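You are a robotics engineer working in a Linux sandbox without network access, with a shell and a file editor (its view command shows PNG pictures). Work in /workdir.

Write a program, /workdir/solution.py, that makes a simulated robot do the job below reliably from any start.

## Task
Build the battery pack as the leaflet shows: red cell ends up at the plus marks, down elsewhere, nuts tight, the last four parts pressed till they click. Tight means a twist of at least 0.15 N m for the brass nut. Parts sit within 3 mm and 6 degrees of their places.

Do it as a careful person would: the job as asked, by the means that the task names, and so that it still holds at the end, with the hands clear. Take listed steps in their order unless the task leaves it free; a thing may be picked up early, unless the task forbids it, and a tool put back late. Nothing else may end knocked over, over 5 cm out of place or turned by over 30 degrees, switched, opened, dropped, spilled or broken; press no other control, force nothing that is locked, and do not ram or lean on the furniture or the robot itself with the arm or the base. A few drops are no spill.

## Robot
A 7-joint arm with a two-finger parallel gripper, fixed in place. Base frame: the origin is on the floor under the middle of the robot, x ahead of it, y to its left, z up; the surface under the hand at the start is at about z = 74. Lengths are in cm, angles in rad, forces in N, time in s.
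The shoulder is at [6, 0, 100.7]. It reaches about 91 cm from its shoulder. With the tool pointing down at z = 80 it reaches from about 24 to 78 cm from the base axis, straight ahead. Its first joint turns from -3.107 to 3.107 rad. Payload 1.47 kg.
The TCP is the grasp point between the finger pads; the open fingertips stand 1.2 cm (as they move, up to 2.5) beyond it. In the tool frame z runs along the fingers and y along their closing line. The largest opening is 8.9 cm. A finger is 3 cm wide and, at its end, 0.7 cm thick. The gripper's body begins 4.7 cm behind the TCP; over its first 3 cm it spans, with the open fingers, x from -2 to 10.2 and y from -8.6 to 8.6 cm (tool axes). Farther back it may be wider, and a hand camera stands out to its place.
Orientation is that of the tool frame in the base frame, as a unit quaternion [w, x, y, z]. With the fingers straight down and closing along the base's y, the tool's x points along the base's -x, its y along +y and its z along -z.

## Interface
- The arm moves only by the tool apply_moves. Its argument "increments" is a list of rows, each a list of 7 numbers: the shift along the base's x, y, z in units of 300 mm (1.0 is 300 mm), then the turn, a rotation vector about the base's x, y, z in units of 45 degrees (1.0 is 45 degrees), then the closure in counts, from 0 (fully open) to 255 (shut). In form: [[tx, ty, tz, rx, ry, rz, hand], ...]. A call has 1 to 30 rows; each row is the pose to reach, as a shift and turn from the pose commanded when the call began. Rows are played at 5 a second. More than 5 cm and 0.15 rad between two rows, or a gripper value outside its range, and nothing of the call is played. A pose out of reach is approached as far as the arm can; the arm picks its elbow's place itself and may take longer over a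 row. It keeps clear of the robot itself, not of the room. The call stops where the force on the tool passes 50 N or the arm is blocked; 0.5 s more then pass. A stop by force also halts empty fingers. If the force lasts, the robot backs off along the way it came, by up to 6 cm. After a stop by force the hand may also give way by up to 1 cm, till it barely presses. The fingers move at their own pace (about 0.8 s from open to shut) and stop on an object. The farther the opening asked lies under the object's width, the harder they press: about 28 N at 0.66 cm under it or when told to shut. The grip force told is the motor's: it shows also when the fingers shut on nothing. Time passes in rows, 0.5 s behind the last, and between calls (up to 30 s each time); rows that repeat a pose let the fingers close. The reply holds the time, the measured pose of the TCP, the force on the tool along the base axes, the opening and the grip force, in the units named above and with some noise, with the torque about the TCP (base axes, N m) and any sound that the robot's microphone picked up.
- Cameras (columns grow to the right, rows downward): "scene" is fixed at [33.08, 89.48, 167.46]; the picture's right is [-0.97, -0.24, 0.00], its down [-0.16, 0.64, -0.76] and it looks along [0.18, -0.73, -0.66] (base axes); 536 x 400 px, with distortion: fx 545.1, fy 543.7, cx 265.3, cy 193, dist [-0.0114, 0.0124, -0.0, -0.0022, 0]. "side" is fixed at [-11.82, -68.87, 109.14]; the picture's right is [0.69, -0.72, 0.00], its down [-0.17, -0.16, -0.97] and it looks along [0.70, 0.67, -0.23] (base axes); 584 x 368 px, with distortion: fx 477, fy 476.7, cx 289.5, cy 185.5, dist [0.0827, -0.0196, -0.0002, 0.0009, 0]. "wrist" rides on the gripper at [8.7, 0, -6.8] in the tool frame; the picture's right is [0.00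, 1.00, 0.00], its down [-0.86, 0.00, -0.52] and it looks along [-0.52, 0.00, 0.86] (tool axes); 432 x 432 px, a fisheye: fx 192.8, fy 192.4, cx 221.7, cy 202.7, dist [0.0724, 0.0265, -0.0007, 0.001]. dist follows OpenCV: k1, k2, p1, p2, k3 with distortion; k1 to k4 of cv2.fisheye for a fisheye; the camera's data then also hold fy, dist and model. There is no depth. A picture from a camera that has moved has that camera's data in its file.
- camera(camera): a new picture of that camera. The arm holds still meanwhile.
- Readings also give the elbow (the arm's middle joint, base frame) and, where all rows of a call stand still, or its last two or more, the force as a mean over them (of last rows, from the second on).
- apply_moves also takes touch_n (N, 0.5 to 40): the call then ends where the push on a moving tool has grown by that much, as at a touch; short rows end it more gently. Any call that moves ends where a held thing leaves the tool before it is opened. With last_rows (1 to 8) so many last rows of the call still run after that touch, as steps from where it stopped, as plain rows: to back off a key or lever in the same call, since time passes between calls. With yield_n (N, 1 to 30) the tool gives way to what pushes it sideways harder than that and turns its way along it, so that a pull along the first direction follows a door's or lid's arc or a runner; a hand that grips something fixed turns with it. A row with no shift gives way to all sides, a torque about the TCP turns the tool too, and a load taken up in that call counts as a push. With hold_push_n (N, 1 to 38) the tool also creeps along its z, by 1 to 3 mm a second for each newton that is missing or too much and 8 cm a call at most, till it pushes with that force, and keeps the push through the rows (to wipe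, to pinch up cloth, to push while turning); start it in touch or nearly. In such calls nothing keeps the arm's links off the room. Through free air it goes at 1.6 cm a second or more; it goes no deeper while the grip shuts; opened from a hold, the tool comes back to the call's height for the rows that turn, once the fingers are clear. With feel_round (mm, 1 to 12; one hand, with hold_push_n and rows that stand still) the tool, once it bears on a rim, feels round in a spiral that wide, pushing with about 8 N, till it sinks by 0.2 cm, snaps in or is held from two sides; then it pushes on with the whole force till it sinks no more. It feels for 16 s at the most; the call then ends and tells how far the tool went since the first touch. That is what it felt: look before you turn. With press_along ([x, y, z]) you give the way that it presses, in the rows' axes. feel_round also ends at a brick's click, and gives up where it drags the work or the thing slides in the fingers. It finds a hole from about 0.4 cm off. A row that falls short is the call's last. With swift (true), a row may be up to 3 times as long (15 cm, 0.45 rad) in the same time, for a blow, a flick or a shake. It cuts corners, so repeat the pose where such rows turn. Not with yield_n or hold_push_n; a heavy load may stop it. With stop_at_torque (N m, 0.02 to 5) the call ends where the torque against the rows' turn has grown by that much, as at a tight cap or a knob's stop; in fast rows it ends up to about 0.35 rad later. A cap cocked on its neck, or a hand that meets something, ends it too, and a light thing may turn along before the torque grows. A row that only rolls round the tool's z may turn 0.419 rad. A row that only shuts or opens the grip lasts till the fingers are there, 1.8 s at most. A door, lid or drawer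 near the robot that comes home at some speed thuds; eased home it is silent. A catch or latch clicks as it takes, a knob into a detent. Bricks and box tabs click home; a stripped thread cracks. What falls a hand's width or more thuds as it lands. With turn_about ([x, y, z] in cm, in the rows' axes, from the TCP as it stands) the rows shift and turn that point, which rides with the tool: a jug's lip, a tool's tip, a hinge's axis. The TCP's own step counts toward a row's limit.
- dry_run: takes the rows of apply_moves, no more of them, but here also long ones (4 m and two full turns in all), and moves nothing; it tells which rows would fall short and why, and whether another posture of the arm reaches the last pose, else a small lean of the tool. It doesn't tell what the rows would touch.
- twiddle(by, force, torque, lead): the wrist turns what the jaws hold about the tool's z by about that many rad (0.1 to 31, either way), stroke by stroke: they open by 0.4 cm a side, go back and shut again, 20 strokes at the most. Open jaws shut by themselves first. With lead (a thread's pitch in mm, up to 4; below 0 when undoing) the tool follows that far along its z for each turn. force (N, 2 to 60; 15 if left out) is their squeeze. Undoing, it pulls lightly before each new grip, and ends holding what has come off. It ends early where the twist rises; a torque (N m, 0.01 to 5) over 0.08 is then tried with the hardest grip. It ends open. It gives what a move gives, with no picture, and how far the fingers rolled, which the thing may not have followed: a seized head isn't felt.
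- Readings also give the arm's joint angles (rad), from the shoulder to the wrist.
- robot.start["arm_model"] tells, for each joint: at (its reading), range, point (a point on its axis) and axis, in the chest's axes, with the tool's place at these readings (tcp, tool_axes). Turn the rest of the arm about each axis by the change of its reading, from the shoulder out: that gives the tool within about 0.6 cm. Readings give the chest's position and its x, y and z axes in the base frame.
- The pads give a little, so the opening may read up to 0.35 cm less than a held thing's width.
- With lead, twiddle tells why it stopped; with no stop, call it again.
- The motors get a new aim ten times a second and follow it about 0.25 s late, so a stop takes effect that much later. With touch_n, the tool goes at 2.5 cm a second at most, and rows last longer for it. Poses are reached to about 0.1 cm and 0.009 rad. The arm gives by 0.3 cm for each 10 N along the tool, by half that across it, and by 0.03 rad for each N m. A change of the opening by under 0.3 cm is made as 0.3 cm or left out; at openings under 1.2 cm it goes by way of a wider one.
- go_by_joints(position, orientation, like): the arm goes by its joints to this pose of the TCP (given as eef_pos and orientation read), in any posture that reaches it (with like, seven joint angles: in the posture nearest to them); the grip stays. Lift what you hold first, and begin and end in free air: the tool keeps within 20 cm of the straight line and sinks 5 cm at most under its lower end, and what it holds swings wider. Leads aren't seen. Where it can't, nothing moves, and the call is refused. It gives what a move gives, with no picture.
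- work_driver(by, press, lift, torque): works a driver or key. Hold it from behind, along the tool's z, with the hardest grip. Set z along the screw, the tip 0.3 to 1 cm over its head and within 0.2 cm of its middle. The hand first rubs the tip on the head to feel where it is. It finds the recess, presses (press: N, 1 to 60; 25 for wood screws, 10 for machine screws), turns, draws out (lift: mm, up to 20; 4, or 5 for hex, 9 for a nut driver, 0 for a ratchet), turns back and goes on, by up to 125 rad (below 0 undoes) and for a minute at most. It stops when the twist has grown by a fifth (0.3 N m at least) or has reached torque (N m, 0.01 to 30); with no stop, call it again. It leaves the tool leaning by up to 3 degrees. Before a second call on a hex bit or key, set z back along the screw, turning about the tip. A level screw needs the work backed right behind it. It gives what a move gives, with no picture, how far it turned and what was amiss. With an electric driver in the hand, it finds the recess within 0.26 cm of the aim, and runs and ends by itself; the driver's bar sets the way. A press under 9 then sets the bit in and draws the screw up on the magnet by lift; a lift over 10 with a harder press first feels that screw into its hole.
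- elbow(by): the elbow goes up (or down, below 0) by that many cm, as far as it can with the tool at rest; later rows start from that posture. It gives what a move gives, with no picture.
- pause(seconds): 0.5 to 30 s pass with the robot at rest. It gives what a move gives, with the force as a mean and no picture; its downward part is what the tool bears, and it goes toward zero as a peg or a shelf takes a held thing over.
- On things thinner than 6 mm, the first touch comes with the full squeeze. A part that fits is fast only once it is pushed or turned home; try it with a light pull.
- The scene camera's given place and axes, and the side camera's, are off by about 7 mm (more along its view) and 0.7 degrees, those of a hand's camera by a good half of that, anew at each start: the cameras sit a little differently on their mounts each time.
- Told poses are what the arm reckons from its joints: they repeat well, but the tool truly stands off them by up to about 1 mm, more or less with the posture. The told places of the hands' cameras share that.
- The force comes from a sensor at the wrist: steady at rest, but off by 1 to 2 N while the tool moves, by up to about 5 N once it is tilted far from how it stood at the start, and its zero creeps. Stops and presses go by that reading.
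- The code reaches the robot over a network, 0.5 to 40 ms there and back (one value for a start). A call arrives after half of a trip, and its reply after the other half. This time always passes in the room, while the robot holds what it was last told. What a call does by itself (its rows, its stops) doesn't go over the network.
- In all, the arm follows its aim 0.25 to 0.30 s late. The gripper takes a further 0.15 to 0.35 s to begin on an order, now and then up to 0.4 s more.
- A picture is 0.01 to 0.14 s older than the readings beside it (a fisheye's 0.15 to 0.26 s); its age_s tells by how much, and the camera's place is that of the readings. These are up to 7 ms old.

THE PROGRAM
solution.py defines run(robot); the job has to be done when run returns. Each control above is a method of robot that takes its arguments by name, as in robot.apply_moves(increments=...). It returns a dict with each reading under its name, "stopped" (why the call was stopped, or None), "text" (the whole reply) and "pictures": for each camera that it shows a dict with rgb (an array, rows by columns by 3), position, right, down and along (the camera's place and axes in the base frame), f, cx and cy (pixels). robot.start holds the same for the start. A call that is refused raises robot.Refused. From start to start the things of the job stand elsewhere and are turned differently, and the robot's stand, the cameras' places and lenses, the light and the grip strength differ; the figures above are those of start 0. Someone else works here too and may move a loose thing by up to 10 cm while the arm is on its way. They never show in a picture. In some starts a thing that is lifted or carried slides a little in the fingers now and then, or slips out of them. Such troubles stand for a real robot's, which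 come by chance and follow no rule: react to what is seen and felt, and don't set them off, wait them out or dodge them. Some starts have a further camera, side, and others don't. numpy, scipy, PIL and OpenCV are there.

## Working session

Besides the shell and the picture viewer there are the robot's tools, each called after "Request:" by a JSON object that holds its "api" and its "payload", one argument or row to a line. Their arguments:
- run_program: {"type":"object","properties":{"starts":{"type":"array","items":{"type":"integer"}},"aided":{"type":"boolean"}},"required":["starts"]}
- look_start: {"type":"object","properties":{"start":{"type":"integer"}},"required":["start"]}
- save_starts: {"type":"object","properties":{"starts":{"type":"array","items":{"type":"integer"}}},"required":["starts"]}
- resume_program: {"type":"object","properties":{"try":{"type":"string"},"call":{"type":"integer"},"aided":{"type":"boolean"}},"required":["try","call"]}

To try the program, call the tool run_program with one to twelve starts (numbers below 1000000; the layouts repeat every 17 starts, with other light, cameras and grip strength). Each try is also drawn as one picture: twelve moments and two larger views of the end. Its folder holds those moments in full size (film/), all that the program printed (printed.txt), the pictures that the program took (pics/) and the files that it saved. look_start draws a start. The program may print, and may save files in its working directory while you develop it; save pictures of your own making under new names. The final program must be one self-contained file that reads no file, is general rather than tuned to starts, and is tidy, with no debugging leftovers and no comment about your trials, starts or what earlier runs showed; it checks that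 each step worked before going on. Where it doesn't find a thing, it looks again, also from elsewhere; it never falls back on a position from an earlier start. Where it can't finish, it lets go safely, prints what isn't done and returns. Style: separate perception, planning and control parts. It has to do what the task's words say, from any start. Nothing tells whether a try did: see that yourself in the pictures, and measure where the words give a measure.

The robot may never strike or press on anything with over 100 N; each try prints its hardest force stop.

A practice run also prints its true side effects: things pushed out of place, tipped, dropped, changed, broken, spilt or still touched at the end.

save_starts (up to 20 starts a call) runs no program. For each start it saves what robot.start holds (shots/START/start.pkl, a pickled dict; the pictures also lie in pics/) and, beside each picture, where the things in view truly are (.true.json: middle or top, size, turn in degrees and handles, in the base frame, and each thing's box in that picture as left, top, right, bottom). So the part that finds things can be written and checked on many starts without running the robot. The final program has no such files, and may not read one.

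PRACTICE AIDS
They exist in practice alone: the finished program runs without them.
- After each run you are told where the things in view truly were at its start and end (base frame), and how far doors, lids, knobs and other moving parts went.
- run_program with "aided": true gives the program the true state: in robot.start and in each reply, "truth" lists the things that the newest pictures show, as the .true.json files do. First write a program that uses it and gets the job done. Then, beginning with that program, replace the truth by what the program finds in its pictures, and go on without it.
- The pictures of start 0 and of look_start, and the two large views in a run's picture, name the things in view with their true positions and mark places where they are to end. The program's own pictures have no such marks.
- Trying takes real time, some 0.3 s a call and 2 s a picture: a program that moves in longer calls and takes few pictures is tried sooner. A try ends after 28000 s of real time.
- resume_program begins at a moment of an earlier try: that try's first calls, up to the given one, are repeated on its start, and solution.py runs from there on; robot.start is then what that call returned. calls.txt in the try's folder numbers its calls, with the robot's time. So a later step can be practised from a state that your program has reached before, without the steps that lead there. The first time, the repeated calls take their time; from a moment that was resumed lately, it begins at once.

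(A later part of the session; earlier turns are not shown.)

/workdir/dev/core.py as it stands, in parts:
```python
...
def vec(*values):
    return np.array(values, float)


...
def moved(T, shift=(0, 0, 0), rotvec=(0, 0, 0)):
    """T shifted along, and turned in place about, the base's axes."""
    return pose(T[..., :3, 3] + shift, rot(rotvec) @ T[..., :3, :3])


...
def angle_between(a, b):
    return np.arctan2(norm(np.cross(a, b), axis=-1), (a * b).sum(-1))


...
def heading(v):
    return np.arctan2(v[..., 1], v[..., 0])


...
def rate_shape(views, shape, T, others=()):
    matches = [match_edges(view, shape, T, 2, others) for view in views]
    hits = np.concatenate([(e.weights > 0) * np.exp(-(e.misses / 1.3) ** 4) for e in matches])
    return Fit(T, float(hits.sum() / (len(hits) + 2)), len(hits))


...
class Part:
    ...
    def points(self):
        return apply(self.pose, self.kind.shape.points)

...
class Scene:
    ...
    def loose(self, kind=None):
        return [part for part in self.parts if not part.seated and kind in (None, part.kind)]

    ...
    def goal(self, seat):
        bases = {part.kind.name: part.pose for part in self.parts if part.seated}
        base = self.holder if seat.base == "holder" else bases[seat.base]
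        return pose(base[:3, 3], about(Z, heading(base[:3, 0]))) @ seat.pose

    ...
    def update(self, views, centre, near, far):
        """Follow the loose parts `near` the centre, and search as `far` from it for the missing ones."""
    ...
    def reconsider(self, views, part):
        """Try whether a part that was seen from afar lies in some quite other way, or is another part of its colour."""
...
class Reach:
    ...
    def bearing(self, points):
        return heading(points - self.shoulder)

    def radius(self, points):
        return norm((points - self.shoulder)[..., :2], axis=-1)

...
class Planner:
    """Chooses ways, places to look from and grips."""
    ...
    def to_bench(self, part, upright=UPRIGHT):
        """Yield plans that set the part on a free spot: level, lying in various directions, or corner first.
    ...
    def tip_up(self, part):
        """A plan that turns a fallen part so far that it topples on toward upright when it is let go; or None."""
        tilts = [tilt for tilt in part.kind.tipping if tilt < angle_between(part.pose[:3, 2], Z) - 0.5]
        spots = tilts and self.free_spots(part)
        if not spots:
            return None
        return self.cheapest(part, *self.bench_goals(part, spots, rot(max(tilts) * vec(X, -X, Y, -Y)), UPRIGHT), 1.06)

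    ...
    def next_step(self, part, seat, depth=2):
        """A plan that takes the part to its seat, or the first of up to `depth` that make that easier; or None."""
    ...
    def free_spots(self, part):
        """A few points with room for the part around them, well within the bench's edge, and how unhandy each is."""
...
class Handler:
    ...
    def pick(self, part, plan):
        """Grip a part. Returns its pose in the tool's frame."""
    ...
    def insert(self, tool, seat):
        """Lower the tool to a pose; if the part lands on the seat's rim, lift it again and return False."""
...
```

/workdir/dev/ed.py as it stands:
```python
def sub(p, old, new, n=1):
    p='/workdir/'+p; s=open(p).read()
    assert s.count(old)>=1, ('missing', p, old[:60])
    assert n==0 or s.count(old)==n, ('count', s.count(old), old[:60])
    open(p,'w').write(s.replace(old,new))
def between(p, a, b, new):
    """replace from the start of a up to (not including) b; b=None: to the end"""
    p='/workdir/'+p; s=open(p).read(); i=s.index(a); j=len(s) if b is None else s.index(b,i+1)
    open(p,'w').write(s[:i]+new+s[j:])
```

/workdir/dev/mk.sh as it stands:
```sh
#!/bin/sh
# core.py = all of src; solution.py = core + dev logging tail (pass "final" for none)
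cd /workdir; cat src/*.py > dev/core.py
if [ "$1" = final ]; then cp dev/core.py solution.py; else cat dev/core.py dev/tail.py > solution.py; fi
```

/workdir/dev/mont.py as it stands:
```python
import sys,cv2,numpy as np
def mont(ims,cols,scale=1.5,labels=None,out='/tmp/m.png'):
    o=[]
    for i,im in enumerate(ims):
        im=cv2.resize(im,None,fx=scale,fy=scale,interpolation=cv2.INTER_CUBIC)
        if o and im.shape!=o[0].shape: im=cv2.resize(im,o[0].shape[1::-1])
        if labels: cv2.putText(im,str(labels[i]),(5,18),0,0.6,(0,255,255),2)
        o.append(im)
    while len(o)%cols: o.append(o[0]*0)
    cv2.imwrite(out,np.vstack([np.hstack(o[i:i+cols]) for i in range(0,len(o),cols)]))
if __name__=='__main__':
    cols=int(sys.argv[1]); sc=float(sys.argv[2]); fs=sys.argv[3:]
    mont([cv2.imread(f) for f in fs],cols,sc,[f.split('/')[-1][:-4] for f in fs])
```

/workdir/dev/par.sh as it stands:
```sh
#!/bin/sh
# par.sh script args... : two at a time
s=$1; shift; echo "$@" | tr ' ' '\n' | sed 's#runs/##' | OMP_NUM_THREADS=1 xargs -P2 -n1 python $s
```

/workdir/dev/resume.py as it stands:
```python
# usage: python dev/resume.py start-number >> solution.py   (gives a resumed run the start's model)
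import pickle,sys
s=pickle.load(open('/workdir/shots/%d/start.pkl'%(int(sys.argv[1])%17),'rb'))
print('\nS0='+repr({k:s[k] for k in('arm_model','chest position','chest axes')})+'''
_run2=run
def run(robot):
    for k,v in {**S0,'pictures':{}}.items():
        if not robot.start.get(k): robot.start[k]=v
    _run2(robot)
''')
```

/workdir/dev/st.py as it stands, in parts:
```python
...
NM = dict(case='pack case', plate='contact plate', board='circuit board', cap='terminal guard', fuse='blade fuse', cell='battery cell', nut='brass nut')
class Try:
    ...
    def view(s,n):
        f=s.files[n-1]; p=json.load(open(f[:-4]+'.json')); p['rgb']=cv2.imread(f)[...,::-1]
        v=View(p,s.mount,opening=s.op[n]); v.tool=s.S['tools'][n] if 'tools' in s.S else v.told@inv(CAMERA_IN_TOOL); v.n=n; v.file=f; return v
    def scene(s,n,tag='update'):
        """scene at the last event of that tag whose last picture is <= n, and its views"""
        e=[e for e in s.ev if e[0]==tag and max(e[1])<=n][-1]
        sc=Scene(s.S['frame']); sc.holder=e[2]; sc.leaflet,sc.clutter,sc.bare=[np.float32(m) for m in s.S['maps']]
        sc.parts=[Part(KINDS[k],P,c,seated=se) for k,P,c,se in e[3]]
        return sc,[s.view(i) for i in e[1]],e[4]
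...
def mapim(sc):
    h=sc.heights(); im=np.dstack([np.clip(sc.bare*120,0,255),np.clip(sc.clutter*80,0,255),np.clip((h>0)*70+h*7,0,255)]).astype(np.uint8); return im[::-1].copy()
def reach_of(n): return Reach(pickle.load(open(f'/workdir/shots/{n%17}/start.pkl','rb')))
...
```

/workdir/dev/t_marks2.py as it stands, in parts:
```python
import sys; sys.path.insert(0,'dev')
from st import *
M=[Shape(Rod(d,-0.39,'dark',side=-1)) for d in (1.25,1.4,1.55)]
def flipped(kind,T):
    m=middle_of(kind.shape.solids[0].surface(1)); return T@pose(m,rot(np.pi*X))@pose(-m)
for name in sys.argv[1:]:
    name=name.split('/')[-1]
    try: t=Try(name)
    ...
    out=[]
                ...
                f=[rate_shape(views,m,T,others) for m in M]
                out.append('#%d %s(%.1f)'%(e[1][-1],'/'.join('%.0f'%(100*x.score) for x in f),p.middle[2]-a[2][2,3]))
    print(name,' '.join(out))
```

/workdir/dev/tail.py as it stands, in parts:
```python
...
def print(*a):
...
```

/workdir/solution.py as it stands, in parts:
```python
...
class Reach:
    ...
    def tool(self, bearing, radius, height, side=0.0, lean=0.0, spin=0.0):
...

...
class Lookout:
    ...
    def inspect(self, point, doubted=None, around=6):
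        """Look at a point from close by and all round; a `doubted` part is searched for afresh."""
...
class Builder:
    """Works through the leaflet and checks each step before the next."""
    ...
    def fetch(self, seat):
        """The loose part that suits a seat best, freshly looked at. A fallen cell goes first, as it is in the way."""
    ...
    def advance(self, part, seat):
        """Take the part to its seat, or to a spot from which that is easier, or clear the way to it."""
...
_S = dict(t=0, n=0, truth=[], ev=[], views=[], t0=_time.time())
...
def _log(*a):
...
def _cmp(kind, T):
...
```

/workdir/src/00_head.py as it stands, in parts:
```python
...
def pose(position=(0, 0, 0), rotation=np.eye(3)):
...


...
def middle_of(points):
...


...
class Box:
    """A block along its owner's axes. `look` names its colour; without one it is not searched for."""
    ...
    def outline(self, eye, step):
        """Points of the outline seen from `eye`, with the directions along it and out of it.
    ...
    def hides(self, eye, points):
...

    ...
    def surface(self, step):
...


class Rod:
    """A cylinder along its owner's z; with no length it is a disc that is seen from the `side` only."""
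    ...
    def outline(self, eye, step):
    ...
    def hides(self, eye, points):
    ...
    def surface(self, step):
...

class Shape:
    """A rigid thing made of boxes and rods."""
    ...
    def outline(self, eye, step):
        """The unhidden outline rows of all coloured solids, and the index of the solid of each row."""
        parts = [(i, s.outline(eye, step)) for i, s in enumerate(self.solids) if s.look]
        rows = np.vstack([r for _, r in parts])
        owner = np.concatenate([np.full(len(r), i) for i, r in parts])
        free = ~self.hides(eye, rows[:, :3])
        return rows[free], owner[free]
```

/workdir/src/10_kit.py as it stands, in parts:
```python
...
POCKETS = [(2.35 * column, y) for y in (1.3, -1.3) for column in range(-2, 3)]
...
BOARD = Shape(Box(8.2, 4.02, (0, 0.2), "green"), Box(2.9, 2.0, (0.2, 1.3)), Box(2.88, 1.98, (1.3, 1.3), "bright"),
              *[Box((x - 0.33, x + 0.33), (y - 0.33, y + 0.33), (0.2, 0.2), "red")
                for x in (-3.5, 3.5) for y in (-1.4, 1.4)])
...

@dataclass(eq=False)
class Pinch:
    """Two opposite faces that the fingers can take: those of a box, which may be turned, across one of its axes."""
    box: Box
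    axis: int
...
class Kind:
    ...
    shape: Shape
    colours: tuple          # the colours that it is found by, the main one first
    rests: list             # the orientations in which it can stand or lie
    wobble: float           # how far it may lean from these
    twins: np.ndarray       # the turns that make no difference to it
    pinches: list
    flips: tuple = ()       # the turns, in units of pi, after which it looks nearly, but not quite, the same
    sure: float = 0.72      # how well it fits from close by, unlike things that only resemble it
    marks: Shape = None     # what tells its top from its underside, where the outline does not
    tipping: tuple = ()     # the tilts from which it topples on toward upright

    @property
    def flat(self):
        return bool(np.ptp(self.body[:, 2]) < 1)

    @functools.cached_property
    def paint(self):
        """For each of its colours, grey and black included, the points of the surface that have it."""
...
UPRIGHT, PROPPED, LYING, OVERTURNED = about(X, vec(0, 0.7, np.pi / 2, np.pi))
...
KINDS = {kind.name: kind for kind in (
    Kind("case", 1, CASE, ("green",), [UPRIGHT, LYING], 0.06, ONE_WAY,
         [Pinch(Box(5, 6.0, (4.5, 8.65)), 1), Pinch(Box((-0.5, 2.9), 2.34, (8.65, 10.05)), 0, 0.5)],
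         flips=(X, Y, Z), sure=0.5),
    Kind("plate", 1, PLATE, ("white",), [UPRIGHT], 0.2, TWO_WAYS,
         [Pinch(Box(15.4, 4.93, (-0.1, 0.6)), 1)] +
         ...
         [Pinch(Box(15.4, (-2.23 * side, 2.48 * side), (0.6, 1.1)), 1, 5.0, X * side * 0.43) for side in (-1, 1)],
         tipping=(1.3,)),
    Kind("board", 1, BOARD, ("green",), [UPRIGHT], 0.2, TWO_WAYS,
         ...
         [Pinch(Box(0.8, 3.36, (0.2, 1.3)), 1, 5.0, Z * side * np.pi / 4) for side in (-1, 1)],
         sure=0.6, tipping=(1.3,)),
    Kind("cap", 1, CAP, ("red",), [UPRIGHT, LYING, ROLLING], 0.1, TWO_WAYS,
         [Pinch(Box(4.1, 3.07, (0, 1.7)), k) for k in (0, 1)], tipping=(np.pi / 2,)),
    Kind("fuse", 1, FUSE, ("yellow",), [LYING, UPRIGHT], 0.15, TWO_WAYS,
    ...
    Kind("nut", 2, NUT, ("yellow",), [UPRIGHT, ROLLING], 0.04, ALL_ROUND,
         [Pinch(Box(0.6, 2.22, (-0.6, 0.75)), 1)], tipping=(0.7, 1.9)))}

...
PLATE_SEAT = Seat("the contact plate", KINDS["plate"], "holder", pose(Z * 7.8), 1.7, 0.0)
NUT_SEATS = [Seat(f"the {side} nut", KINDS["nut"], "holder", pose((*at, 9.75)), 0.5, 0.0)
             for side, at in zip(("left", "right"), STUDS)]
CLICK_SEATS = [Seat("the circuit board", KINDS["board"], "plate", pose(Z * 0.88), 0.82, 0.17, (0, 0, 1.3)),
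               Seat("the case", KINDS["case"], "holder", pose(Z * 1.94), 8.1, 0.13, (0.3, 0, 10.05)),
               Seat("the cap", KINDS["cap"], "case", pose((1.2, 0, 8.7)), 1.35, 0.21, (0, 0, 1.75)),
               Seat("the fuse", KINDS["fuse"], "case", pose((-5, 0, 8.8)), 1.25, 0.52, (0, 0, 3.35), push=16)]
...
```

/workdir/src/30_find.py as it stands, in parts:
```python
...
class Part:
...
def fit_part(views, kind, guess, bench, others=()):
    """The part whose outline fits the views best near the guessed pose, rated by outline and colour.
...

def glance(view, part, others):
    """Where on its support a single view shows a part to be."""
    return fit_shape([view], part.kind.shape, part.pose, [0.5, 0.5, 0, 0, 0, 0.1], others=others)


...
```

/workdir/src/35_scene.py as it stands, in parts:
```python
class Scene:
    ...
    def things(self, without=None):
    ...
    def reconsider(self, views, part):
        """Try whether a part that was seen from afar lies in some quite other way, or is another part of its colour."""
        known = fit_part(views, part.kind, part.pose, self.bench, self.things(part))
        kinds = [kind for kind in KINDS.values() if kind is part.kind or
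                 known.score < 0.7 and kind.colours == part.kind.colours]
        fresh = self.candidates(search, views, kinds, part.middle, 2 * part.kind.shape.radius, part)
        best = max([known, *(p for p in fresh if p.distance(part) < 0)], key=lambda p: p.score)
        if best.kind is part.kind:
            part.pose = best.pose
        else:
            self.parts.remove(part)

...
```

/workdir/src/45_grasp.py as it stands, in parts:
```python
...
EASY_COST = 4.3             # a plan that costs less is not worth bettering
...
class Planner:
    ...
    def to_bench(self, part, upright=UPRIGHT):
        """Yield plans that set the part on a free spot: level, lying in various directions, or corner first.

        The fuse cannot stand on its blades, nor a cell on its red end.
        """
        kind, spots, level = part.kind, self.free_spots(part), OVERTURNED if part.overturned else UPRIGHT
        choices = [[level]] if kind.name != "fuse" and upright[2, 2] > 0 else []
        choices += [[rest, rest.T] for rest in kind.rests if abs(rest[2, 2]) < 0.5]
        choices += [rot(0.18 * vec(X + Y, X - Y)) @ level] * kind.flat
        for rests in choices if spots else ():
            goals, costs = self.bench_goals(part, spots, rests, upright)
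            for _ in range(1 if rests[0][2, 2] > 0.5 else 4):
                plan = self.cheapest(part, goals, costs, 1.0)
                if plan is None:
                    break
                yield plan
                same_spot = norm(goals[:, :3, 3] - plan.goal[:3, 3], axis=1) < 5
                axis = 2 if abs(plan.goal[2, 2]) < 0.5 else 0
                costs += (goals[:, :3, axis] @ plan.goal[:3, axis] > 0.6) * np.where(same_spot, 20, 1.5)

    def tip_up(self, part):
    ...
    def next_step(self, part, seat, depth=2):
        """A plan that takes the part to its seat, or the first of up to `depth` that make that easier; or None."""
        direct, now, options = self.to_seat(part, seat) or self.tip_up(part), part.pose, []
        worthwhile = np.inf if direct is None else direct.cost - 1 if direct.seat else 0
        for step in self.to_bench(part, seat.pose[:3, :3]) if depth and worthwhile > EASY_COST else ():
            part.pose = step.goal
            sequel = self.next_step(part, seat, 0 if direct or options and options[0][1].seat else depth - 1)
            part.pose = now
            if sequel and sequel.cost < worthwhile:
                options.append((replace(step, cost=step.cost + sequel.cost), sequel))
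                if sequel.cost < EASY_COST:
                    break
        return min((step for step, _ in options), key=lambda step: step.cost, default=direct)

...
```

View /tmp/m.png

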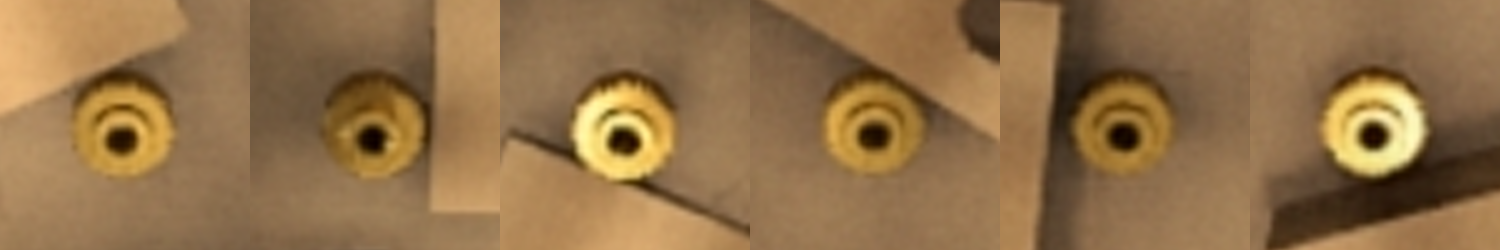

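```bash
cd /workdir && cat > /tmp/e.py <<'E'
import sys; sys.path.insert(0,'dev')
from ed import *
sub('src/00_head.py','''        """The unhidden outline rows of all coloured solids, and the index of the solid of each row."""
        parts = [(i, s.outline(eye, step)) for i, s in enumerate(self.solids) if s.look]
''','''        """The unhidden outline rows of all coloured solids, and the index of the solid of each row."""
        def distinct(solid):
            rows = solid.outline(eye, step)
            for other in self.solids:
                if other is not solid and other.look == solid.look and not other.flat:
                    rows = rows[~other.hides(eye, 2 * rows[:, :3] - eye)]
            return rows

        parts = [(i, distinct(s)) for i, s in enumerate(self.solids) if s.look]
''')
E
python /tmp/e.py; sh dev/mk.sh; sed -i "s/^M=.*/M=[Shape(Rod(d,-0.39,'dark',side=-1)) for d in (1.2,)]/; s/g=\[p,p\]/g=[fit_part(views,p.kind,G,a[2][2,3],others) for G in (p.pose,T)]; T=g[1].pose/; s/(%.1f)/(%.0f>%.0f)/; s/,p.middle\[2\]-a\[2\]\[2,3\]/,100*g[0].score,100*g[1].score/" dev/t_marks2.py && sh dev/par.sh dev/t_marks2.py runs/037* runs/040* runs/045* runs/046* runs/047* runs/035* runs/034* runs/031* | cut -c1-400
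```

```text
037_start101 #125 3(93>90)
037_start73 #112 16(95>88) #125 13(95>90)
037_start72 #112 12(84>82) #115 8(87>82) #123 5(95>90) #126 2(95>91) #129 30(92>85) #142 10(92>86)
037_start85 #127 8(94>85) #134 8(93>89) #147 2(94>84)
037_start86 #112 6(94>89) #125 5(94>91)
037_start88 #127 0(89>86) #140 0(94>92)
037_start91 #113 1(94>86) #127 6(94>88) #149 52(84>90) #152 47(85>92)
037_start93 #112 0(95>90) #125 3(93>87)
037_start94 
040_start120 #47 21(90>84)
037_start95 #113 3(91>89) #126 0(91>90)
040_start121 #112 0(94>93) #125 1(91>91)
040_start126 
040_start123 #118 5(90>85) #121 24(90>82) #129 6(92>88) #132 3(92>89) #145 1(92>88)
040_start128 #112 3(92>85) #125 0(95>90)
040_start131 #112 11(95>90) #125 8(94>90)
040_start132 
040_start130 #112 9(89>87) #119 17(95>88) #123 17(91>84) #126 20(94>86) #139 19(93>87) #143 16(93>87) #146 5(92>91)
040_start133 #112 20(94>87) #125 11(95>91)
040_start134 #127 4(95>93) #143 4(89>84)
040_start86 #112 9(93>88) #125 4(93>91)
040_start94 #112 9(91>89) #125 13(94>91)
045_start130 #84 19(92>84)
045_start132 
046_start130 #33 13(92>90) #38 8(93>93) #41 8(94>90)
047_start130 #25 6(95>91) #30 7(94>90) #33 16(93>85)
035_start70 #111 9(94>91) #124 17(91>85)
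035_start72 #111 20(94>84) #124 41(66>61)
035_start75 #124 4(88>87)
035_start79 #126 12(92>85) #139 6(93>92)
035_start80 #111 7(90>85) #124 0(92>91)
035_start82 #111 18(93>87) #124 4(95>92) #131 4(96>90)
035_start84 #132 3(95>90)
034_start56 #163 4(95>92) #170 3(94>93)
034_start58 
034_start55 #226 24(92>77) #229 23(92>83) #237 12(94>90) #240 14(95>88) #253 5(94>92)
034_start63 #53 0(93>89) #85 3(94>91) #141 0(94>90) #148 11(92>81) #155 0(93>85) #179 4(95>87) #192 0(92>89)
034_start65 #220 17(92>91) #227 14(94>87) #240 17(93>89) #247 39(83>89)
031_start34 #111 19(95>84) #124 6(94>85)
034_start62 #313 12(92>89) #320 19(91>88) #320 39(74>78) #333 50(77>83) #337 57(77>83) #340 48(77>82) #344 47(79>84) #347 53(77>84) #351 52(77>84) #354 42(79>84) #358 47(80>84) #361 51(77>83) #365 47(76>80) #368 56(81>87) #372 44(77>83) #375 49(80>84) #379 52(78>83) #382 47(75>82) #386 53(76>83) #389 53(76>82)
031_start35 #112 8(95>90) #126 3(95>93)
031_start40 #112 4(90>86) #125 0(93>91)
031_start38 #112 6(89>84) #115 5(92>90) #123 3(92>90) #126 0(93>89) #139 1(92>91)
031_start45 #111 5(94>93) #124 0(94>93)
031_start47 #124 16(93>91)
031_start48 
031_start49 #113 10(94>89) #126 8(93>88)
```

```bash
cd /workdir && cat > /tmp/e.py <<'E'
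import sys; sys.path.insert(0,'dev')
from ed import *
sub('src/00_head.py','''        """The unhidden outline rows of all coloured solids, and the index of the solid of each row."""
        def distinct''','''        """The unhidden outline rows of all coloured solids, and the index of the solid of each row.

        A solid has no outline in front of another one of the same colour.
        """
        def distinct''')
sub('src/10_kit.py','''    marks: Shape = None     # what tells its top from its underside, where the outline does not
''','''    marks: tuple = ()       # the shapes that tell its top from its underside, where the outline does not
''')
sub('src/10_kit.py','''

@dataclass(eq=False)
class Pinch:''','''
PLATE_STRIPS = [Shape(*[Box((x - 0.4, x + 0.4), 3.7, (0.62, 0.62), look) for x, _ in POCKETS[:5]])
                for look in ("dark", "bright")]
BOARD_FITTINGS = Shape(*BOARD.solids[2:])
CAP_HOLLOW = Shape(Box(3.4, 2.45, (0, 0), "dark"))
NUT_SHOULDER = Shape(Rod(1.22, -0.39, "dark", side=-1))


@dataclass(eq=False)
class Pinch:''')
sub('src/10_kit.py','''         tipping=(1.3,)),''','''         marks=PLATE_STRIPS, tipping=(1.3,)),''')
sub('src/10_kit.py','''sure=0.6, tipping''','''sure=0.6, marks=(BOARD_FITTINGS,), tipping''')
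sub('src/10_kit.py',''' tipping=(np.pi / 2,)''',''' marks=(CAP_HOLLOW,), tipping=(np.pi / 2,)''')
sub('src/10_kit.py',''' tipping=(0.7, 1.9)''',''' marks=(NUT_SHOULDER,), tipping=(0.7, 1.9)''')
sub('src/30_find.py','''def glance(''','''def settle_side(views, part, bench, others):
    """The part as it is or turned over, whichever agrees better with the marks that close views show on it."""
    def merit(side):
        fits = [rate_shape(views, marks, side.pose, [*others, (kind.shape, side.pose)]) for marks in kind.marks]
        return side.score + (sum(fit.score for fit in fits) - 0.33 if fits[0].count > 10 else 0)

    kind = part.kind
    if not kind.marks:
        return part
    middle = middle_of(kind.shape.solids[0].surface(1))
    turned = part.pose @ pose(middle, OVERTURNED) @ pose(-middle)
    return max(part, fit_part(views, kind, turned, bench, others), key=merit)


def glance(''')
sub('src/35_scene.py','''            part.pose = best.pose
''','''            part.pose = settle_side(views, best, self.bench, self.things(part)).pose
''')
E
python /tmp/e.py; sh dev/mk.sh; cat > dev/t_marks.py <<'E'
import sys; sys.path.insert(0,'dev')
from st import *
def merits(views,part,bench,others):
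    kind=part.kind
    def merit(side):
        fits = [rate_shape(views, marks, side.pose, [*others, (kind.shape, side.pose)]) for marks in kind.marks]
        return side.score + (sum(fit.score for fit in fits) - 0.33 if fits[0].count > 10 else 0)
    middle = middle_of(kind.shape.solids[0].surface(1))
    turned = part.pose @ pose(middle, OVERTURNED) @ pose(-middle)
    return merit(fit_part(views,kind,part.pose,bench,others))-merit(fit_part(views, kind, turned, bench, others))
for name in sys.argv[1:]:
    name=name.split('/')[-1]
    try: t=Try(name)
    except Exception as e: continue
    out=[]
    for i,e in enumerate(t.ev):
        if e[0]!='update' or len(e[1])!=3: continue
        c=e[4][0]; a=t.ev[i+1] if i+1<len(t.ev) else None
        if a is None or a[0]!='after': continue
        parts=[Part(KINDS[k],P,s,seated=se) for k,P,s,se in a[3]]
        for p in parts:
            if p.kind.marks and norm(p.middle[:2]-c[:2])<3 and norm(p.middle[:2]-a[2][:2,3])>9:
                views=[t.view(n) for n in e[1]]
                others=[(q.kind.shape,q.pose) for q in parts if q is not p]
                out.append('%s%s%d:%.0f'%(p.kind.name[0],'#' if abs(p.pose[2,2])>0.6 else 'L',e[1][-1],100*merits(views,p,a[2][2,3],others)))
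    print(name,' '.join(out))
E
sh dev/par.sh dev/t_marks.py runs/037* runs/040* runs/045* runs/046* runs/047* runs/035* runs/034* runs/031* | cut -c1-300
```

```text
037_start101 p#104:96 n#125:32 b#144:47 c#183:33
037_start73 p#104:111 n#112:36 n#125:30 b#145:95 c#175:33
037_start72 p#104:60 b#112:37 n#112:3 b#115:27 n#115:4 b#120:108 n#123:38 n#126:34 n#129:22 n#142:28 b#161:111 c#206:33
037_start86 p#104:104 n#112:30 n#125:32 b#144:107 c#182:32
037_start85 p#119:88 n#127:37 n#134:32 n#147:38 b#166:76 b#171:105 b#174:105 c#204:33
037_start88 p#119:42 n#127:32 n#140:35 b#159:95 c#189:32
037_start91 p#105:52 n#113:37 n#127:34 n#149:-26 n#152:-24 b#167:46 c#205:32
037_start93 p#104:62 n#112:39 n#125:34 b#144:110 c#166:28
037_start94 p#104:60 p#108:64 p#111:62 p#115:94 p#118:101 p#122:98 p#125:102
037_start95 p#105:50 n#113:35 n#126:35 b#145:106 c#184:29
040_start120 n#47:39
040_start121 p#104:42 n#112:34 n#125:29 b#145:58 c#183:33
040_start123 p#110:57 b#118:26 n#118:5 b#121:25 n#121:8 b#126:109 n#129:33 n#132:37 n#145:37 b#164:108 c#202:33
040_start128 p#104:54 n#112:28 n#125:37 b#144:50 c#182:33
040_start126 p#104:34 p#113:33 p#116:33 p#125:32 p#128:32 p#137:31 p#140:31 p#149:29 p#152:34 p#161:28 p#164:35 p#173:31 p#176:34
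040_start131 p#104:54 n#112:29 n#125:25 b#144:59 c#191:31
040_start130 p#104:54 n#112:31 n#119:36 n#123:32 n#126:33 n#139:31 n#143:35 n#146:30 b#165:92 c#204:32
040_start132 p#143:62 p#148:93
040_start134 p#119:58 n#127:30 n#143:38 b#162:50 c#192:30
040_start133 p#104:46 n#112:21 n#125:28 b#144:47 c#207:33
040_start94 p#104:59 n#112:22 n#125:36 b#144:46 c#182:32
040_start86 p#104:105 n#112:23 n#125:26 b#144:107 c#182:32
045_start132 p#24:62 p#29:-33 b#32:111 b#37:113 b#40:112 b#45:-74 c#48:33 c#53:33 c#56:33 c#61:33 c#64:33 c#69:33
045_start130 p#24:58 p#29:101 p#32:103 p#37:106 p#40:104 p#45:105 b#48:95 b#53:106 b#56:107 b#61:-73 c#64:32 c#69:33 c#72:33 c#77:32 c#80:33 n#84:28
046_start130 c#25:-46 cL30:39 n#33:20 n#38:26 n#41:33
047_start130 n#25:20 n#30:33 n#33:33 nL38:17 nL41:20
035_start70 p#103:54 n#111:28 n#124:35 b#143:57 c#181:32
035_start72 p#103:60 n#111:36 n#124:20
035_start75 p#103:85 n#124:35 b#143:46 c#173:28
035_start79 p#118:56 n#126:40 n#139:25 b#158:97 c#196:33
035_start80 p#103:59 n#111:38 n#124:34 b#143:60 c#195:32
035_start82 p#103:47 n#111:35 n#124:36 n#131:34 b#150:50 b#154:54 b#157:50 c#195:33
035_start84 p#103:98 p#110:94 n#132:33 b#151:56 c#190:29
034_start55 p#218:60 b#226:46 n#226:42 b#229:44 n#229:30 b#234:112 n#237:22 n#240:31 n#253:16 b#272:110 c#309:33
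034_start56 p#155:103 n#163:29 n#170:34 nL183:13 nL205:13 nL219:12 nL224:9 nL227:12 b#246:90 b#253:104 c#290:33
034_start58 b#211:55 b#216:108
034_start62 p#291:56 p#298:52 p#302:56 p#305:52 n#313:27 n#320:24 n#320:-13 n#333:-31 n#337:-25 n#340:-30 n#344:-41 n#347:-38 n#351:-27 n#354:-25 n#358:-27 n#361:-36 n#365:-26 n#368:-39 n#372:-31 n#375:-38 n#379:-28 n#382:-30 n#386:-40 n#389:-46
034_start63 n#53:30 n#85:36 n#141:37 n#148:44 n#155:41 p#171:52 n#179:38 n#192:36 b#211:63 b#218:-77 b#222:-76 b#225:-77 b#229:-77 b#232:-77 b#236:-76 b#239:-77 b#243:-76 b#246:-77 b#250:-77 b#253:-77 b#257:-77 b#260:-77 b#264:-77 b#267:-76 b#271:-77
031_start34 p#103:92 n#111:35 n#124:42 b#143:72 b#148:100 b#151:103 c#181:33
034_start65 p#191:45 p#198:85 p#212:82 n#220:26 n#227:32 n#240:29 n#247:-2 b#266:51 b#270:48 b#273:52 c#325:33 c#329:33 c#332:33
031_start35 p#104:83 n#112:34 n#126:36 b#147:103 c#210:33
031_start40 p#104:50 n#112:37 n#125:36 b#144:46 c#191:33
031_start38 p#104:58 b#112:21 n#112:5 b#115:23 n#115:2 b#120:110 n#123:31 n#126:38 n#139:34 b#158:107
031_start45 p#103:54 n#111:30 n#124:34 b#144:97 c#189:33
031_start47 p#103:60 n#124:19 b#143:112 c#181:31
031_start48 
031_start49 p#103:57 n#113:34 n#126:34 b#147:46 c#177:32
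```

```bash
cd /workdir && cat > dev/t_over.py <<'E'
import sys; sys.path.insert(0,'dev')
from st import *
SE=dict(plate=PLATE_SEAT,nut=NUT_SEATS[1],board=CLICK_SEATS[0],cap=CLICK_SEATS[2],case=CLICK_SEATS[1],fuse=CLICK_SEATS[3])
for arg in sys.argv[1:]:
    name,n,k=arg.split(':'); n=int(n); t=Try(name); sc,views,(c,near,far)=t.scene(n,'update')
    sc2,_,truth=t.scene(n,'after'); sc.parts=sc2.parts
    p=min(sc.loose(KINDS[k]),key=lambda p:norm(p.middle-c))
    sc.reconsider(views,p); sc.update(views,c,near,far)
    s='%s %s low %.2f truth %s'%(arg,p,p.points[:,2].min()-sc.bench,[(x['centre'],x['tilt']) for x in truth or [] if x['name']==NM[k] and norm(vec(*x['centre'])-p.middle)<3])
    seat=SE[k]
    if seat.base!='holder' and not any(q.seated and q.kind.name==seat.base for q in sc.parts):
        seat=replace(seat,base='holder',pose=moved(seat.pose,Z*(7.8 if k=='board' else 1.94)))
    pl=Planner(sc,reach_of(int(name.split('start')[1]))); t0=time.time(); plan=pl.next_step(p,seat)
    if plan:
        g=inv(p.pose)@plan.pick
        s+=' -> %s c%.1f w%.2f tilt %.0f/%.0f goal t%.0f %s closing %s'%('seat' if plan.seat else 'stage',plan.cost,plan.width,np.degrees(angle_between(plan.pick[:3,2],-Z)),np.degrees(angle_between((plan.goal@g)[:3,2],-Z)),np.degrees(angle_between(plan.goal[:3,2],Z)),plan.goal[:3,3],plan.pick[:3,1])
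    print(s,'%.0fs'%(time.time()-t0))
E
sh dev/par.sh dev/t_over.py 045_start132:29:plate 045_start132:45:board 045_start130:61:board 034_start63:218:board 046_start130:25:cap 046_start130:30:cap 037_start91:152:nut 034_start62:333:nut 034_start65:247:nut 047_start130:41:nut 034_start56:183:nut
```

```text
045_start132:29:plate plate[ 39.64 -31.3   74.79] t155 s0.99 low -0.11 truth [([39.7, -31.3, 74.8], 155)] -> stage c11.6 w4.71 tilt 52/52 goal t74 [ 37.88 -29.85  81.41] closing [-1.   -0.06 -0.01] 39s
045_start130:61:board board[45.21 30.58 74.64] t180 s0.94 low -0.00 truth [] -> stage c5.0 w4.02 tilt 60/46 goal t74 [45.79 27.11 77.95] closing [ 0.63 -0.78  0.  ] 16s
034_start63:218:board board[68.24 -8.53 74.75] t165 s0.99 low -0.09 truth [([68.3, -8.5, 74.9], 166)] -> stage c7.6 w4.02 tilt 17/11 goal t165 [44.9  31.19 75.64] closing [-0.95 -0.19 -0.25] 328s
046_start130:25:cap cap[ 26.6  -44.33  74.8 ] t180 s0.81 low 0.00 truth [] -> stage c6.0 w3.07 tilt 38/52 goal t90 [ 34.6  -40.37  76.  ] closing [-0.92 -0.4   0.  ] 16s
046_start130:30:cap cap[ 35.34 -40.59  75.99] t90 s0.93 low 0.00 truth [] -> seat c3.9 w3.07 tilt 37/52 goal t0 [57.57 -8.14 84.84] closing [ 0.01 -1.   -0.  ] 1s
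037_start91:152:nut nut[78.31 -1.31 74.73] t180 s0.92 low -0.00 truth [([78.4, -1.5, 74.7], 180)] -> stage c3.2 w2.22 tilt 45/26 goal t109 [ 50.69 -23.41  75.29] closing [ 0.62 -0.79  0.  ] 20s
034_start62:333:nut nut[68.77  8.25 74.72] t180 s0.84 low -0.00 truth [([68.8, 8.3, 74.7], 180)] -> stage c3.2 w2.22 tilt 45/26 goal t109 [49.51 24.89 75.29] closing [-0.23 -0.97  0.  ] 21s
034_start65:247:nut nut[66.86 -3.25 74.75] t180 s0.91 low -0.00 truth [([66.8, -3.3, 74.7], 180)] -> stage c3.2 w2.22 tilt 23/49 goal t109 [ 52.39 -18.42  75.31] closing [-0.77 -0.64  0.  ] 22s
047_start130:41:nut nut[ 43.22 -39.7   75.11] t90 s0.88 low -0.00 truth [] -> seat c2.8 w2.22 tilt 38/52 goal t0 [ 57.59 -13.54  83.75] closing [-1.    0.03  0.  ] 3s
034_start56:183:nut nut[ 70.36 -19.88  75.05] t90 s0.81 low 0.00 truth [([70.3, -19.9, 75.1], 90)] -> stage c2.6 w2.22 tilt 0/50 goal t40 [ 43.76 -32.88  74.94] closing [-0.18 -0.98 -0.  ] 32s
Still running in the background as job /tmp/bash_jobs.1000/74217f78e6ee (pid 11422).
```

```bash
cd /workdir && tail -1 /tmp/bash_jobs.1000/74217f78e6ee/stdout; kill -- -$(cat /tmp/bash_jobs.1000/74217f78e6ee/pid); cat > /tmp/a.py <<'E'
import sys; sys.path.insert(0,'dev')
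from st import *
name,n,k='045_start132',45,'board'
t=Try(name); sc,views,(c,near,far)=t.scene(n,'update')
sc2,_,truth=t.scene(n,'after'); sc.parts=sc2.parts
p=min(sc.loose(KINDS[k]),key=lambda p:norm(p.middle-c))
sc.reconsider(views,p); sc.update(views,c,near,far)
pl=Planner(sc,reach_of(132)); print(p,p.pose, pl.reach.radius(p.middle),pl.reach.bearing(p.middle),heading(p.pose[:3,0]),pl.free_spots(p))
t0=time.time(); print(pl.tip_up(p),time.time()-t0)
for s in pl.to_bench(p): print(s.cost,s.goal[:3,3],heading(s.goal[:3,0]),s.goal[2,2],time.time()-t0)
im=mapim(sc); cv2.imwrite('/tmp/m.png',im)
E
python /tmp/a.py
```

```text
034_start56:183:nut nut[ 70.36 -19.88  75.05] t90 s0.81 low 0.00 truth [([70.3, -19.9, 75.1], 90)] -> stage c2.6 w2.22 tilt 0/50 goal t40 [ 43.76 -32.88  74.94] closing [-0.18 -0.98 -0.  ] 32s
board[29.32 42.98 74.65] t180 s0.96 [[ 0.09 -1.   -0.   29.32]
 [-1.   -0.09  0.   42.98]
 [-0.    0.   -1.   75.3 ]
 [ 0.    0.    0.    1.  ]] 48.90361225750984 1.0736593590177865 -1.4767229470795737 [(array([40.56, 38.01, 74.01]), np.float64(0.14907440878164963)), (array([40.36, 48.01, 74.01]), np.float64(0.30762301387103164)), (array([31.76, 42.81, 74.01]), np.float64(0.3372338853618164))]
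None 16.08211851119995
1.4969800554602688 [40.56 38.01 75.31] -2.3560035020650996 -0.9999999528927739 24.072224855422974
1.4969800554602688 [40.56 38.01 75.31] -2.3560035020650996 -0.9999999528927739 31.952343702316284
1.4969800554602688 [40.56 38.01 75.31] -2.3560035020650996 -0.9999999528927739 40.002511739730835
1.4969800554602688 [40.56 38.01 75.31] -2.3560035020650996 -0.9999999528927739 48.11345291137695
1.5650617391102546 [40.54 38.   75.7 ] 3.12545943927103 -0.9678469335286176 64.67479658126831
1.5650617391102546 [40.54 38.   75.7 ] 3.12545943927103 -0.9678469335286176 80.88064575195312
1.5650617391102546 [40.54 38.   75.7 ] 3.12545943927103 -0.9678469335286176 96.73260068893433
1.5650617391102546 [40.54 38.   75.7 ] 3.12545943927103 -0.9678469335286176 112.69829154014587
```

View /tmp/m.png

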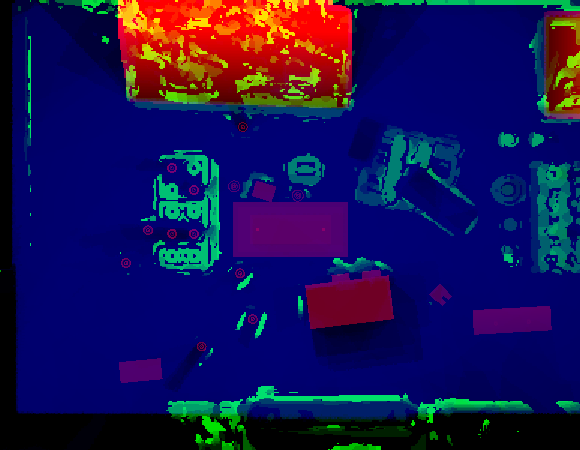

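```bash
cd /workdir && cat > /tmp/e.py <<'E'
import sys; sys.path.insert(0,'dev')
from ed import *
sub('src/45_grasp.py','''                axis = 2 if abs(plan.goal[2, 2]) < 0.5 else 0
                costs += (goals[:, :3, axis] @ plan.goal[:3, axis] > 0.6) * np.where(same_spot, 20, 1.5)
''','''                lengthwise, _, topwise = (goals[:, :3, :3] * plan.goal[:3, :3]).sum(1).T
                same_way = (topwise if abs(plan.goal[2, 2]) < 0.5 else np.abs(lengthwise)) > 0.6
                costs += same_way * np.where(same_spot, 20, 1.5)
''')
sub('src/45_grasp.py','''                if sequel.cost < EASY_COST:
''','''                if sequel.cost < EASY_COST or part.overturned:
''')
E
python /tmp/e.py; sh dev/mk.sh; sh dev/par.sh dev/t_over.py  045_start132:45:board  034_start63:218:board; cat dev/overturn.py; tail -3 runs/045_start132/calls.txt; tail -5 runs/045_start132/log.txt | cut -c1-200; cat dev/t_survey.py
```

```text
034_start63:218:board board[68.24 -8.53 74.75] t165 s0.99 low -0.09 truth [([68.3, -8.5, 74.9], 166)] -> stage c8.2 w4.02 tilt 17/7 goal t180 [44.92 31.18 75.25] closing [-0.95 -0.19 -0.25] 49s
045_start132:45:board board[29.32 42.98 74.65] t180 s0.96 low -0.00 truth [([29.3, 43.0, 74.6], 180)] -> stage c9.3 w4.02 tilt 0/0 goal t180 [40.56 38.01 75.31] closing [ 1.    0.09 -0.  ] 122s


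# ---------------- development: turn parts over ----------------
_S['tr'] = 99
def _overturn(b, names=('plate', 'board', 'cap', 'nut')):
    sc, P, L = b.scene, b.planner, b.lookout
    for name in names:
        part = min(sc.loose(KINDS[name]), key=lambda p: L.reach.radius(p.middle))
        try:
            for k in range(3):
                L.examine(part); now = part.pose
                def flip():
                    for a in ((1.95, 1.8) if part.kind.flat else (2.1, 2.0) if part.pose[2, 2] > .7 else (3.14, 2.7)):
                        pl = P.cheapest(part, *P.bench_goals(part, P.free_spots(part), about(Y, vec(a, -a)), UPRIGHT), 1.06)
                        if pl: return pl
                pl = flip() if part.kind.flat or part.pose[2, 2] < .7 or name == 'cap' else None
                if pl:
                    b.handler.transfer(part, pl); _log('FLIPPED', [t for t in _S['truth'] if t['name'] == _NM[name]]); break
                rests = [UPRIGHT] if name != 'nut' else [ROLLING]
                goals, costs = P.bench_goals(part, P.free_spots(part), rests, UPRIGHT)
                if name != 'nut': costs = costs + 10 * np.abs(np.sin(heading(goals[:, :3, 0]) - L.reach.bearing(goals[:, :3, 3])))
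                b.handler.transfer(part, P.cheapest(part, goals, costs, 1.0))
        except Exception as e:
            _log('FAILED', name, repr(e))
def _steps(self):
    _overturn(self); self.scene.survey(self.lookout.sweep(self.scene.holder, 3), 55)
    return []
Builder.steps = _steps
354 627.0 s pause
355 627.0 s camera
356 639.6 s apply_moves
 552 #72 FAILED nut AttributeError("'NoneType' object has no attribute 'pick'")
 627 #93 survey nut94 cell89 fuse90 cell86 cell82 cell76 nut87 case90 cell74 cell75 cell76 cell80 cell70 cell73 plat96 boar62 cap98 holder [57.58 13.03 74.  ] real 511
 627 #93 PRINT The battery pack is built. 
 640 #93   SHORT row 3 (row 3: the arm is stretched; short by 0.9 cm and 0.0 rad) [ 40.38  63.21 112.05] [ 1.01  0.92  0.31  0.34 -0.28  1.55  0.05]
 640 #93 END real 519
"""Redo the first survey of tries and compare with the truth of that layout."""
import sys; sys.path.insert(0,'/workdir/dev')
from st import *
def truth_of(n):
    T=[]
    for f in glob.glob(f'/workdir/shots/{n%17}/pics/*.true.json'):
        j=json.load(open(f)); T+=j if isinstance(j,list) else [x for v in j.values() if isinstance(v,list) for x in v]
    return [t for t in T if isinstance(t,dict) and 'centre' in t]
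if __name__=='__main__':
  for name in sys.argv[1:]:
    t=Try(name); sc,V,x=t.scene(22); t0=time.time(); sc.survey(V); T=truth_of(int(name.split('start')[1])); out=[]
    for p in sc.parts:
        c=[x for x in T if x['name']==NM[p.kind.name]]
        x=min(c,key=lambda x:norm(vec(*x['centre'])-p.middle),default=None)
        e=(norm(vec(*x['centre'])-p.middle),abs(np.degrees(angle_between(p.pose[:3,2],Z))-x['tilt'])) if x else (0,0)
        if p.score<.6 or e[0]>.4 or e[1]>6: out.append('%r e%.1f/%.0f'%(p,*e))
    print(name,'%.0fs'%(time.time()-t0),'lacks',[k for k in KINDS if sc.lacks(KINDS[k])],'; '.join(out),flush=True)
    t.S['maps']=[np.float16(m) for m in (sc.leaflet,sc.clutter,sc.bare)]; e=t.ev[1]; t.ev[1]=(e[0],e[1],e[2],[(p.kind.name,p.pose,p.score,False) for p in sc.parts],e[4]); pickle.dump(t.S,open(t.dir+'/state.pkl','wb'))
```

```bash
cd /workdir && cat dev/inject.py; cat > dev/e30.py <<'E'

_S['tr'] = 3
def _steps(self):
    for seat, dz in ((PLATE_SEAT, 0), (CLICK_SEATS[0], 7.8), (CLICK_SEATS[2], 1.94)):
        seat = replace(seat, base='holder', pose=moved(seat.pose, Z * dz))
        for k in range(4):
            try:
                part = self.fetch(seat); _log('FETCHED', _cmp(part.kind, part.pose), part.overturned)
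                if not part.overturned: break
                self.advance(part, seat)
            except Trouble as e:
                print('While', e); self.lookout.inspect(vec(*self.lookout.arm.tool[:2, 3], self.scene.bench), around=12)
    return []
Builder.steps = _steps
E
sh dev/mk.sh; python dev/resume.py 132 >> solution.py; cat dev/e30.py >> solution.py; (sh dev/par.sh dev/t_survey.py runs/040* runs/037* runs/035* runs/031* > /tmp/survey.txt 2>&1 &)
```

```text
# ---------------- development: let go of parts in mid-carry ----------------
_S['tr'] = 99
_travel = Lookout.travel
def travel(self, goal, load=None):
    rng = _S.setdefault('rng', np.random.default_rng(int(abs(self.arm.mount.offset[0, 3]) * 1e6)))
    if load is None or not _S.get('armed') or rng.random() > _S['armed']:
        if load is not None and _S.get('cell'): _S['armed'] = 0
        return _travel(self, goal, load)
    _S['armed'] = 0; arm = self.arm
    route = subdivide([arm.tool, *self.planner.route(arm.tool, arm.joints[6], goal, np.vstack([finger_points(round(min(arm.opening, 7.7), 1)), load]))], 4, .13)
    k = int(min(len(route) - 1, rng.integers(1, 10)))
    arm.follow(route[:k], 4.0); arm.closure = closure_for(arm.opening + 0.7); arm.follow(route[k:k + 4], 4.0); arm.set_opening(0)
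    raise Trouble('FAKE slip at %s' % arm.tool[:3, 3])
Lookout.travel = travel
_steps = Builder.steps
def steps(self):
    def guard(name, f):
        _S['cell'] = 'cell' in name; _S['armed'] = 0.5 if _S['cell'] else 0.8
        try: f()
        except (Trouble, Missing) as t:
            print('FAILED %s: %s' % (name, t)); _S['f'] = _S.get('f', 0) + 1
            if _S['f'] > 1 or not _S['cell']: raise
    return [(n, functools.partial(guard, n, f)) for n, f in _steps(self)]
Builder.steps = steps
def print(*a):
    _log('PRINT', *a)
    if 'While' not in str(a[0]): _print(str(a[0])[:100])
```

Request:
{"api": "resume_program", "payload": {
  "try": "045_start132",
  "call": 355,
  "aided": true
}}

```text
start 132: the program ran to its end; ended at 1092 s after 208 calls; force stops 0; side effects: none; picture: runs/048_start132/film.png
truly, at the start (base frame, cm): battery cell middle [34.2, 30.8, 77.2], turned -72.0 degrees; battery cell middle [56.7, 32.3, 77.8], turned 90.0 degrees; battery cell middle [48.8, 23.1, 77.2], turned 118.0 degrees; battery cell middle [56.7, 36.7, 77.8], turned 90.0 degrees; battery cell middle [50.9, 45.9, 77.2], turned -28.0 degrees; battery cell middle [78.1, 22.6, 77.2], turned 95.0 degrees; battery cell middle [69.9, 36.7, 77.8], turned 90.0 degrees; battery cell middle [39.6, 20.6, 77.2], turned -51.0 degrees; battery cell middle [65.5, 32.3, 77.8], turned 90.0 degrees; battery cell middle [57.4, 41.5, 77.2], turned 64.0 degrees; contact plate middle [63.5, -16.2, 76.0], turned -126.0 degrees; brass nut middle [64.4, 11.6, 74.7], turned -105.0 degrees; brass nut middle [66.2, 24.3, 74.7], turned -1.0 degrees; circuit board middle [75.5, -1.7, 75.0], turned -21.0 degrees; pack case middle [43.7, 1.3, 77.0], turned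 97.0 degrees; blade fuse middle [44.5, -17.1, 74.4], turned 137.0 degrees
truly, at the end (base frame, cm): battery cell middle [34.2, 30.8, 77.2], turned -72.0 degrees; battery cell middle [56.7, 32.3, 77.8], turned 90.0 degrees; battery cell middle [48.8, 23.1, 77.2], turned 118.0 degrees; battery cell middle [56.7, 36.7, 77.8], turned 90.0 degrees; battery cell middle [50.9, 45.9, 77.2], turned -28.0 degrees; battery cell middle [78.1, 22.6, 77.2], turned 95.0 degrees; battery cell middle [69.9, 36.7, 77.8], turned 90.0 degrees; battery cell middle [39.6, 20.6, 77.2], turned -51.0 degrees; battery cell middle [65.5, 32.3, 77.8], turned 90.0 degrees; battery cell middle [57.4, 41.5, 77.2], turned 64.0 degrees; contact plate middle [33.9, -14.8, 74.8], turned 111.0 degrees; brass nut middle [64.4, 11.6, 74.7], turned -105.0 degrees; brass nut middle [66.2, 24.3, 74.7], turned -1.0 degrees; circuit board middle [52.9, -24.3, 74.6], turned 90.0 degrees; pack case middle [43.7, 1.3, 77.0], turned 97.0 degrees; blade fuse middle [44.5, -17.1, 74.4], turned 137.0 degrees
The battery pack is built.
```

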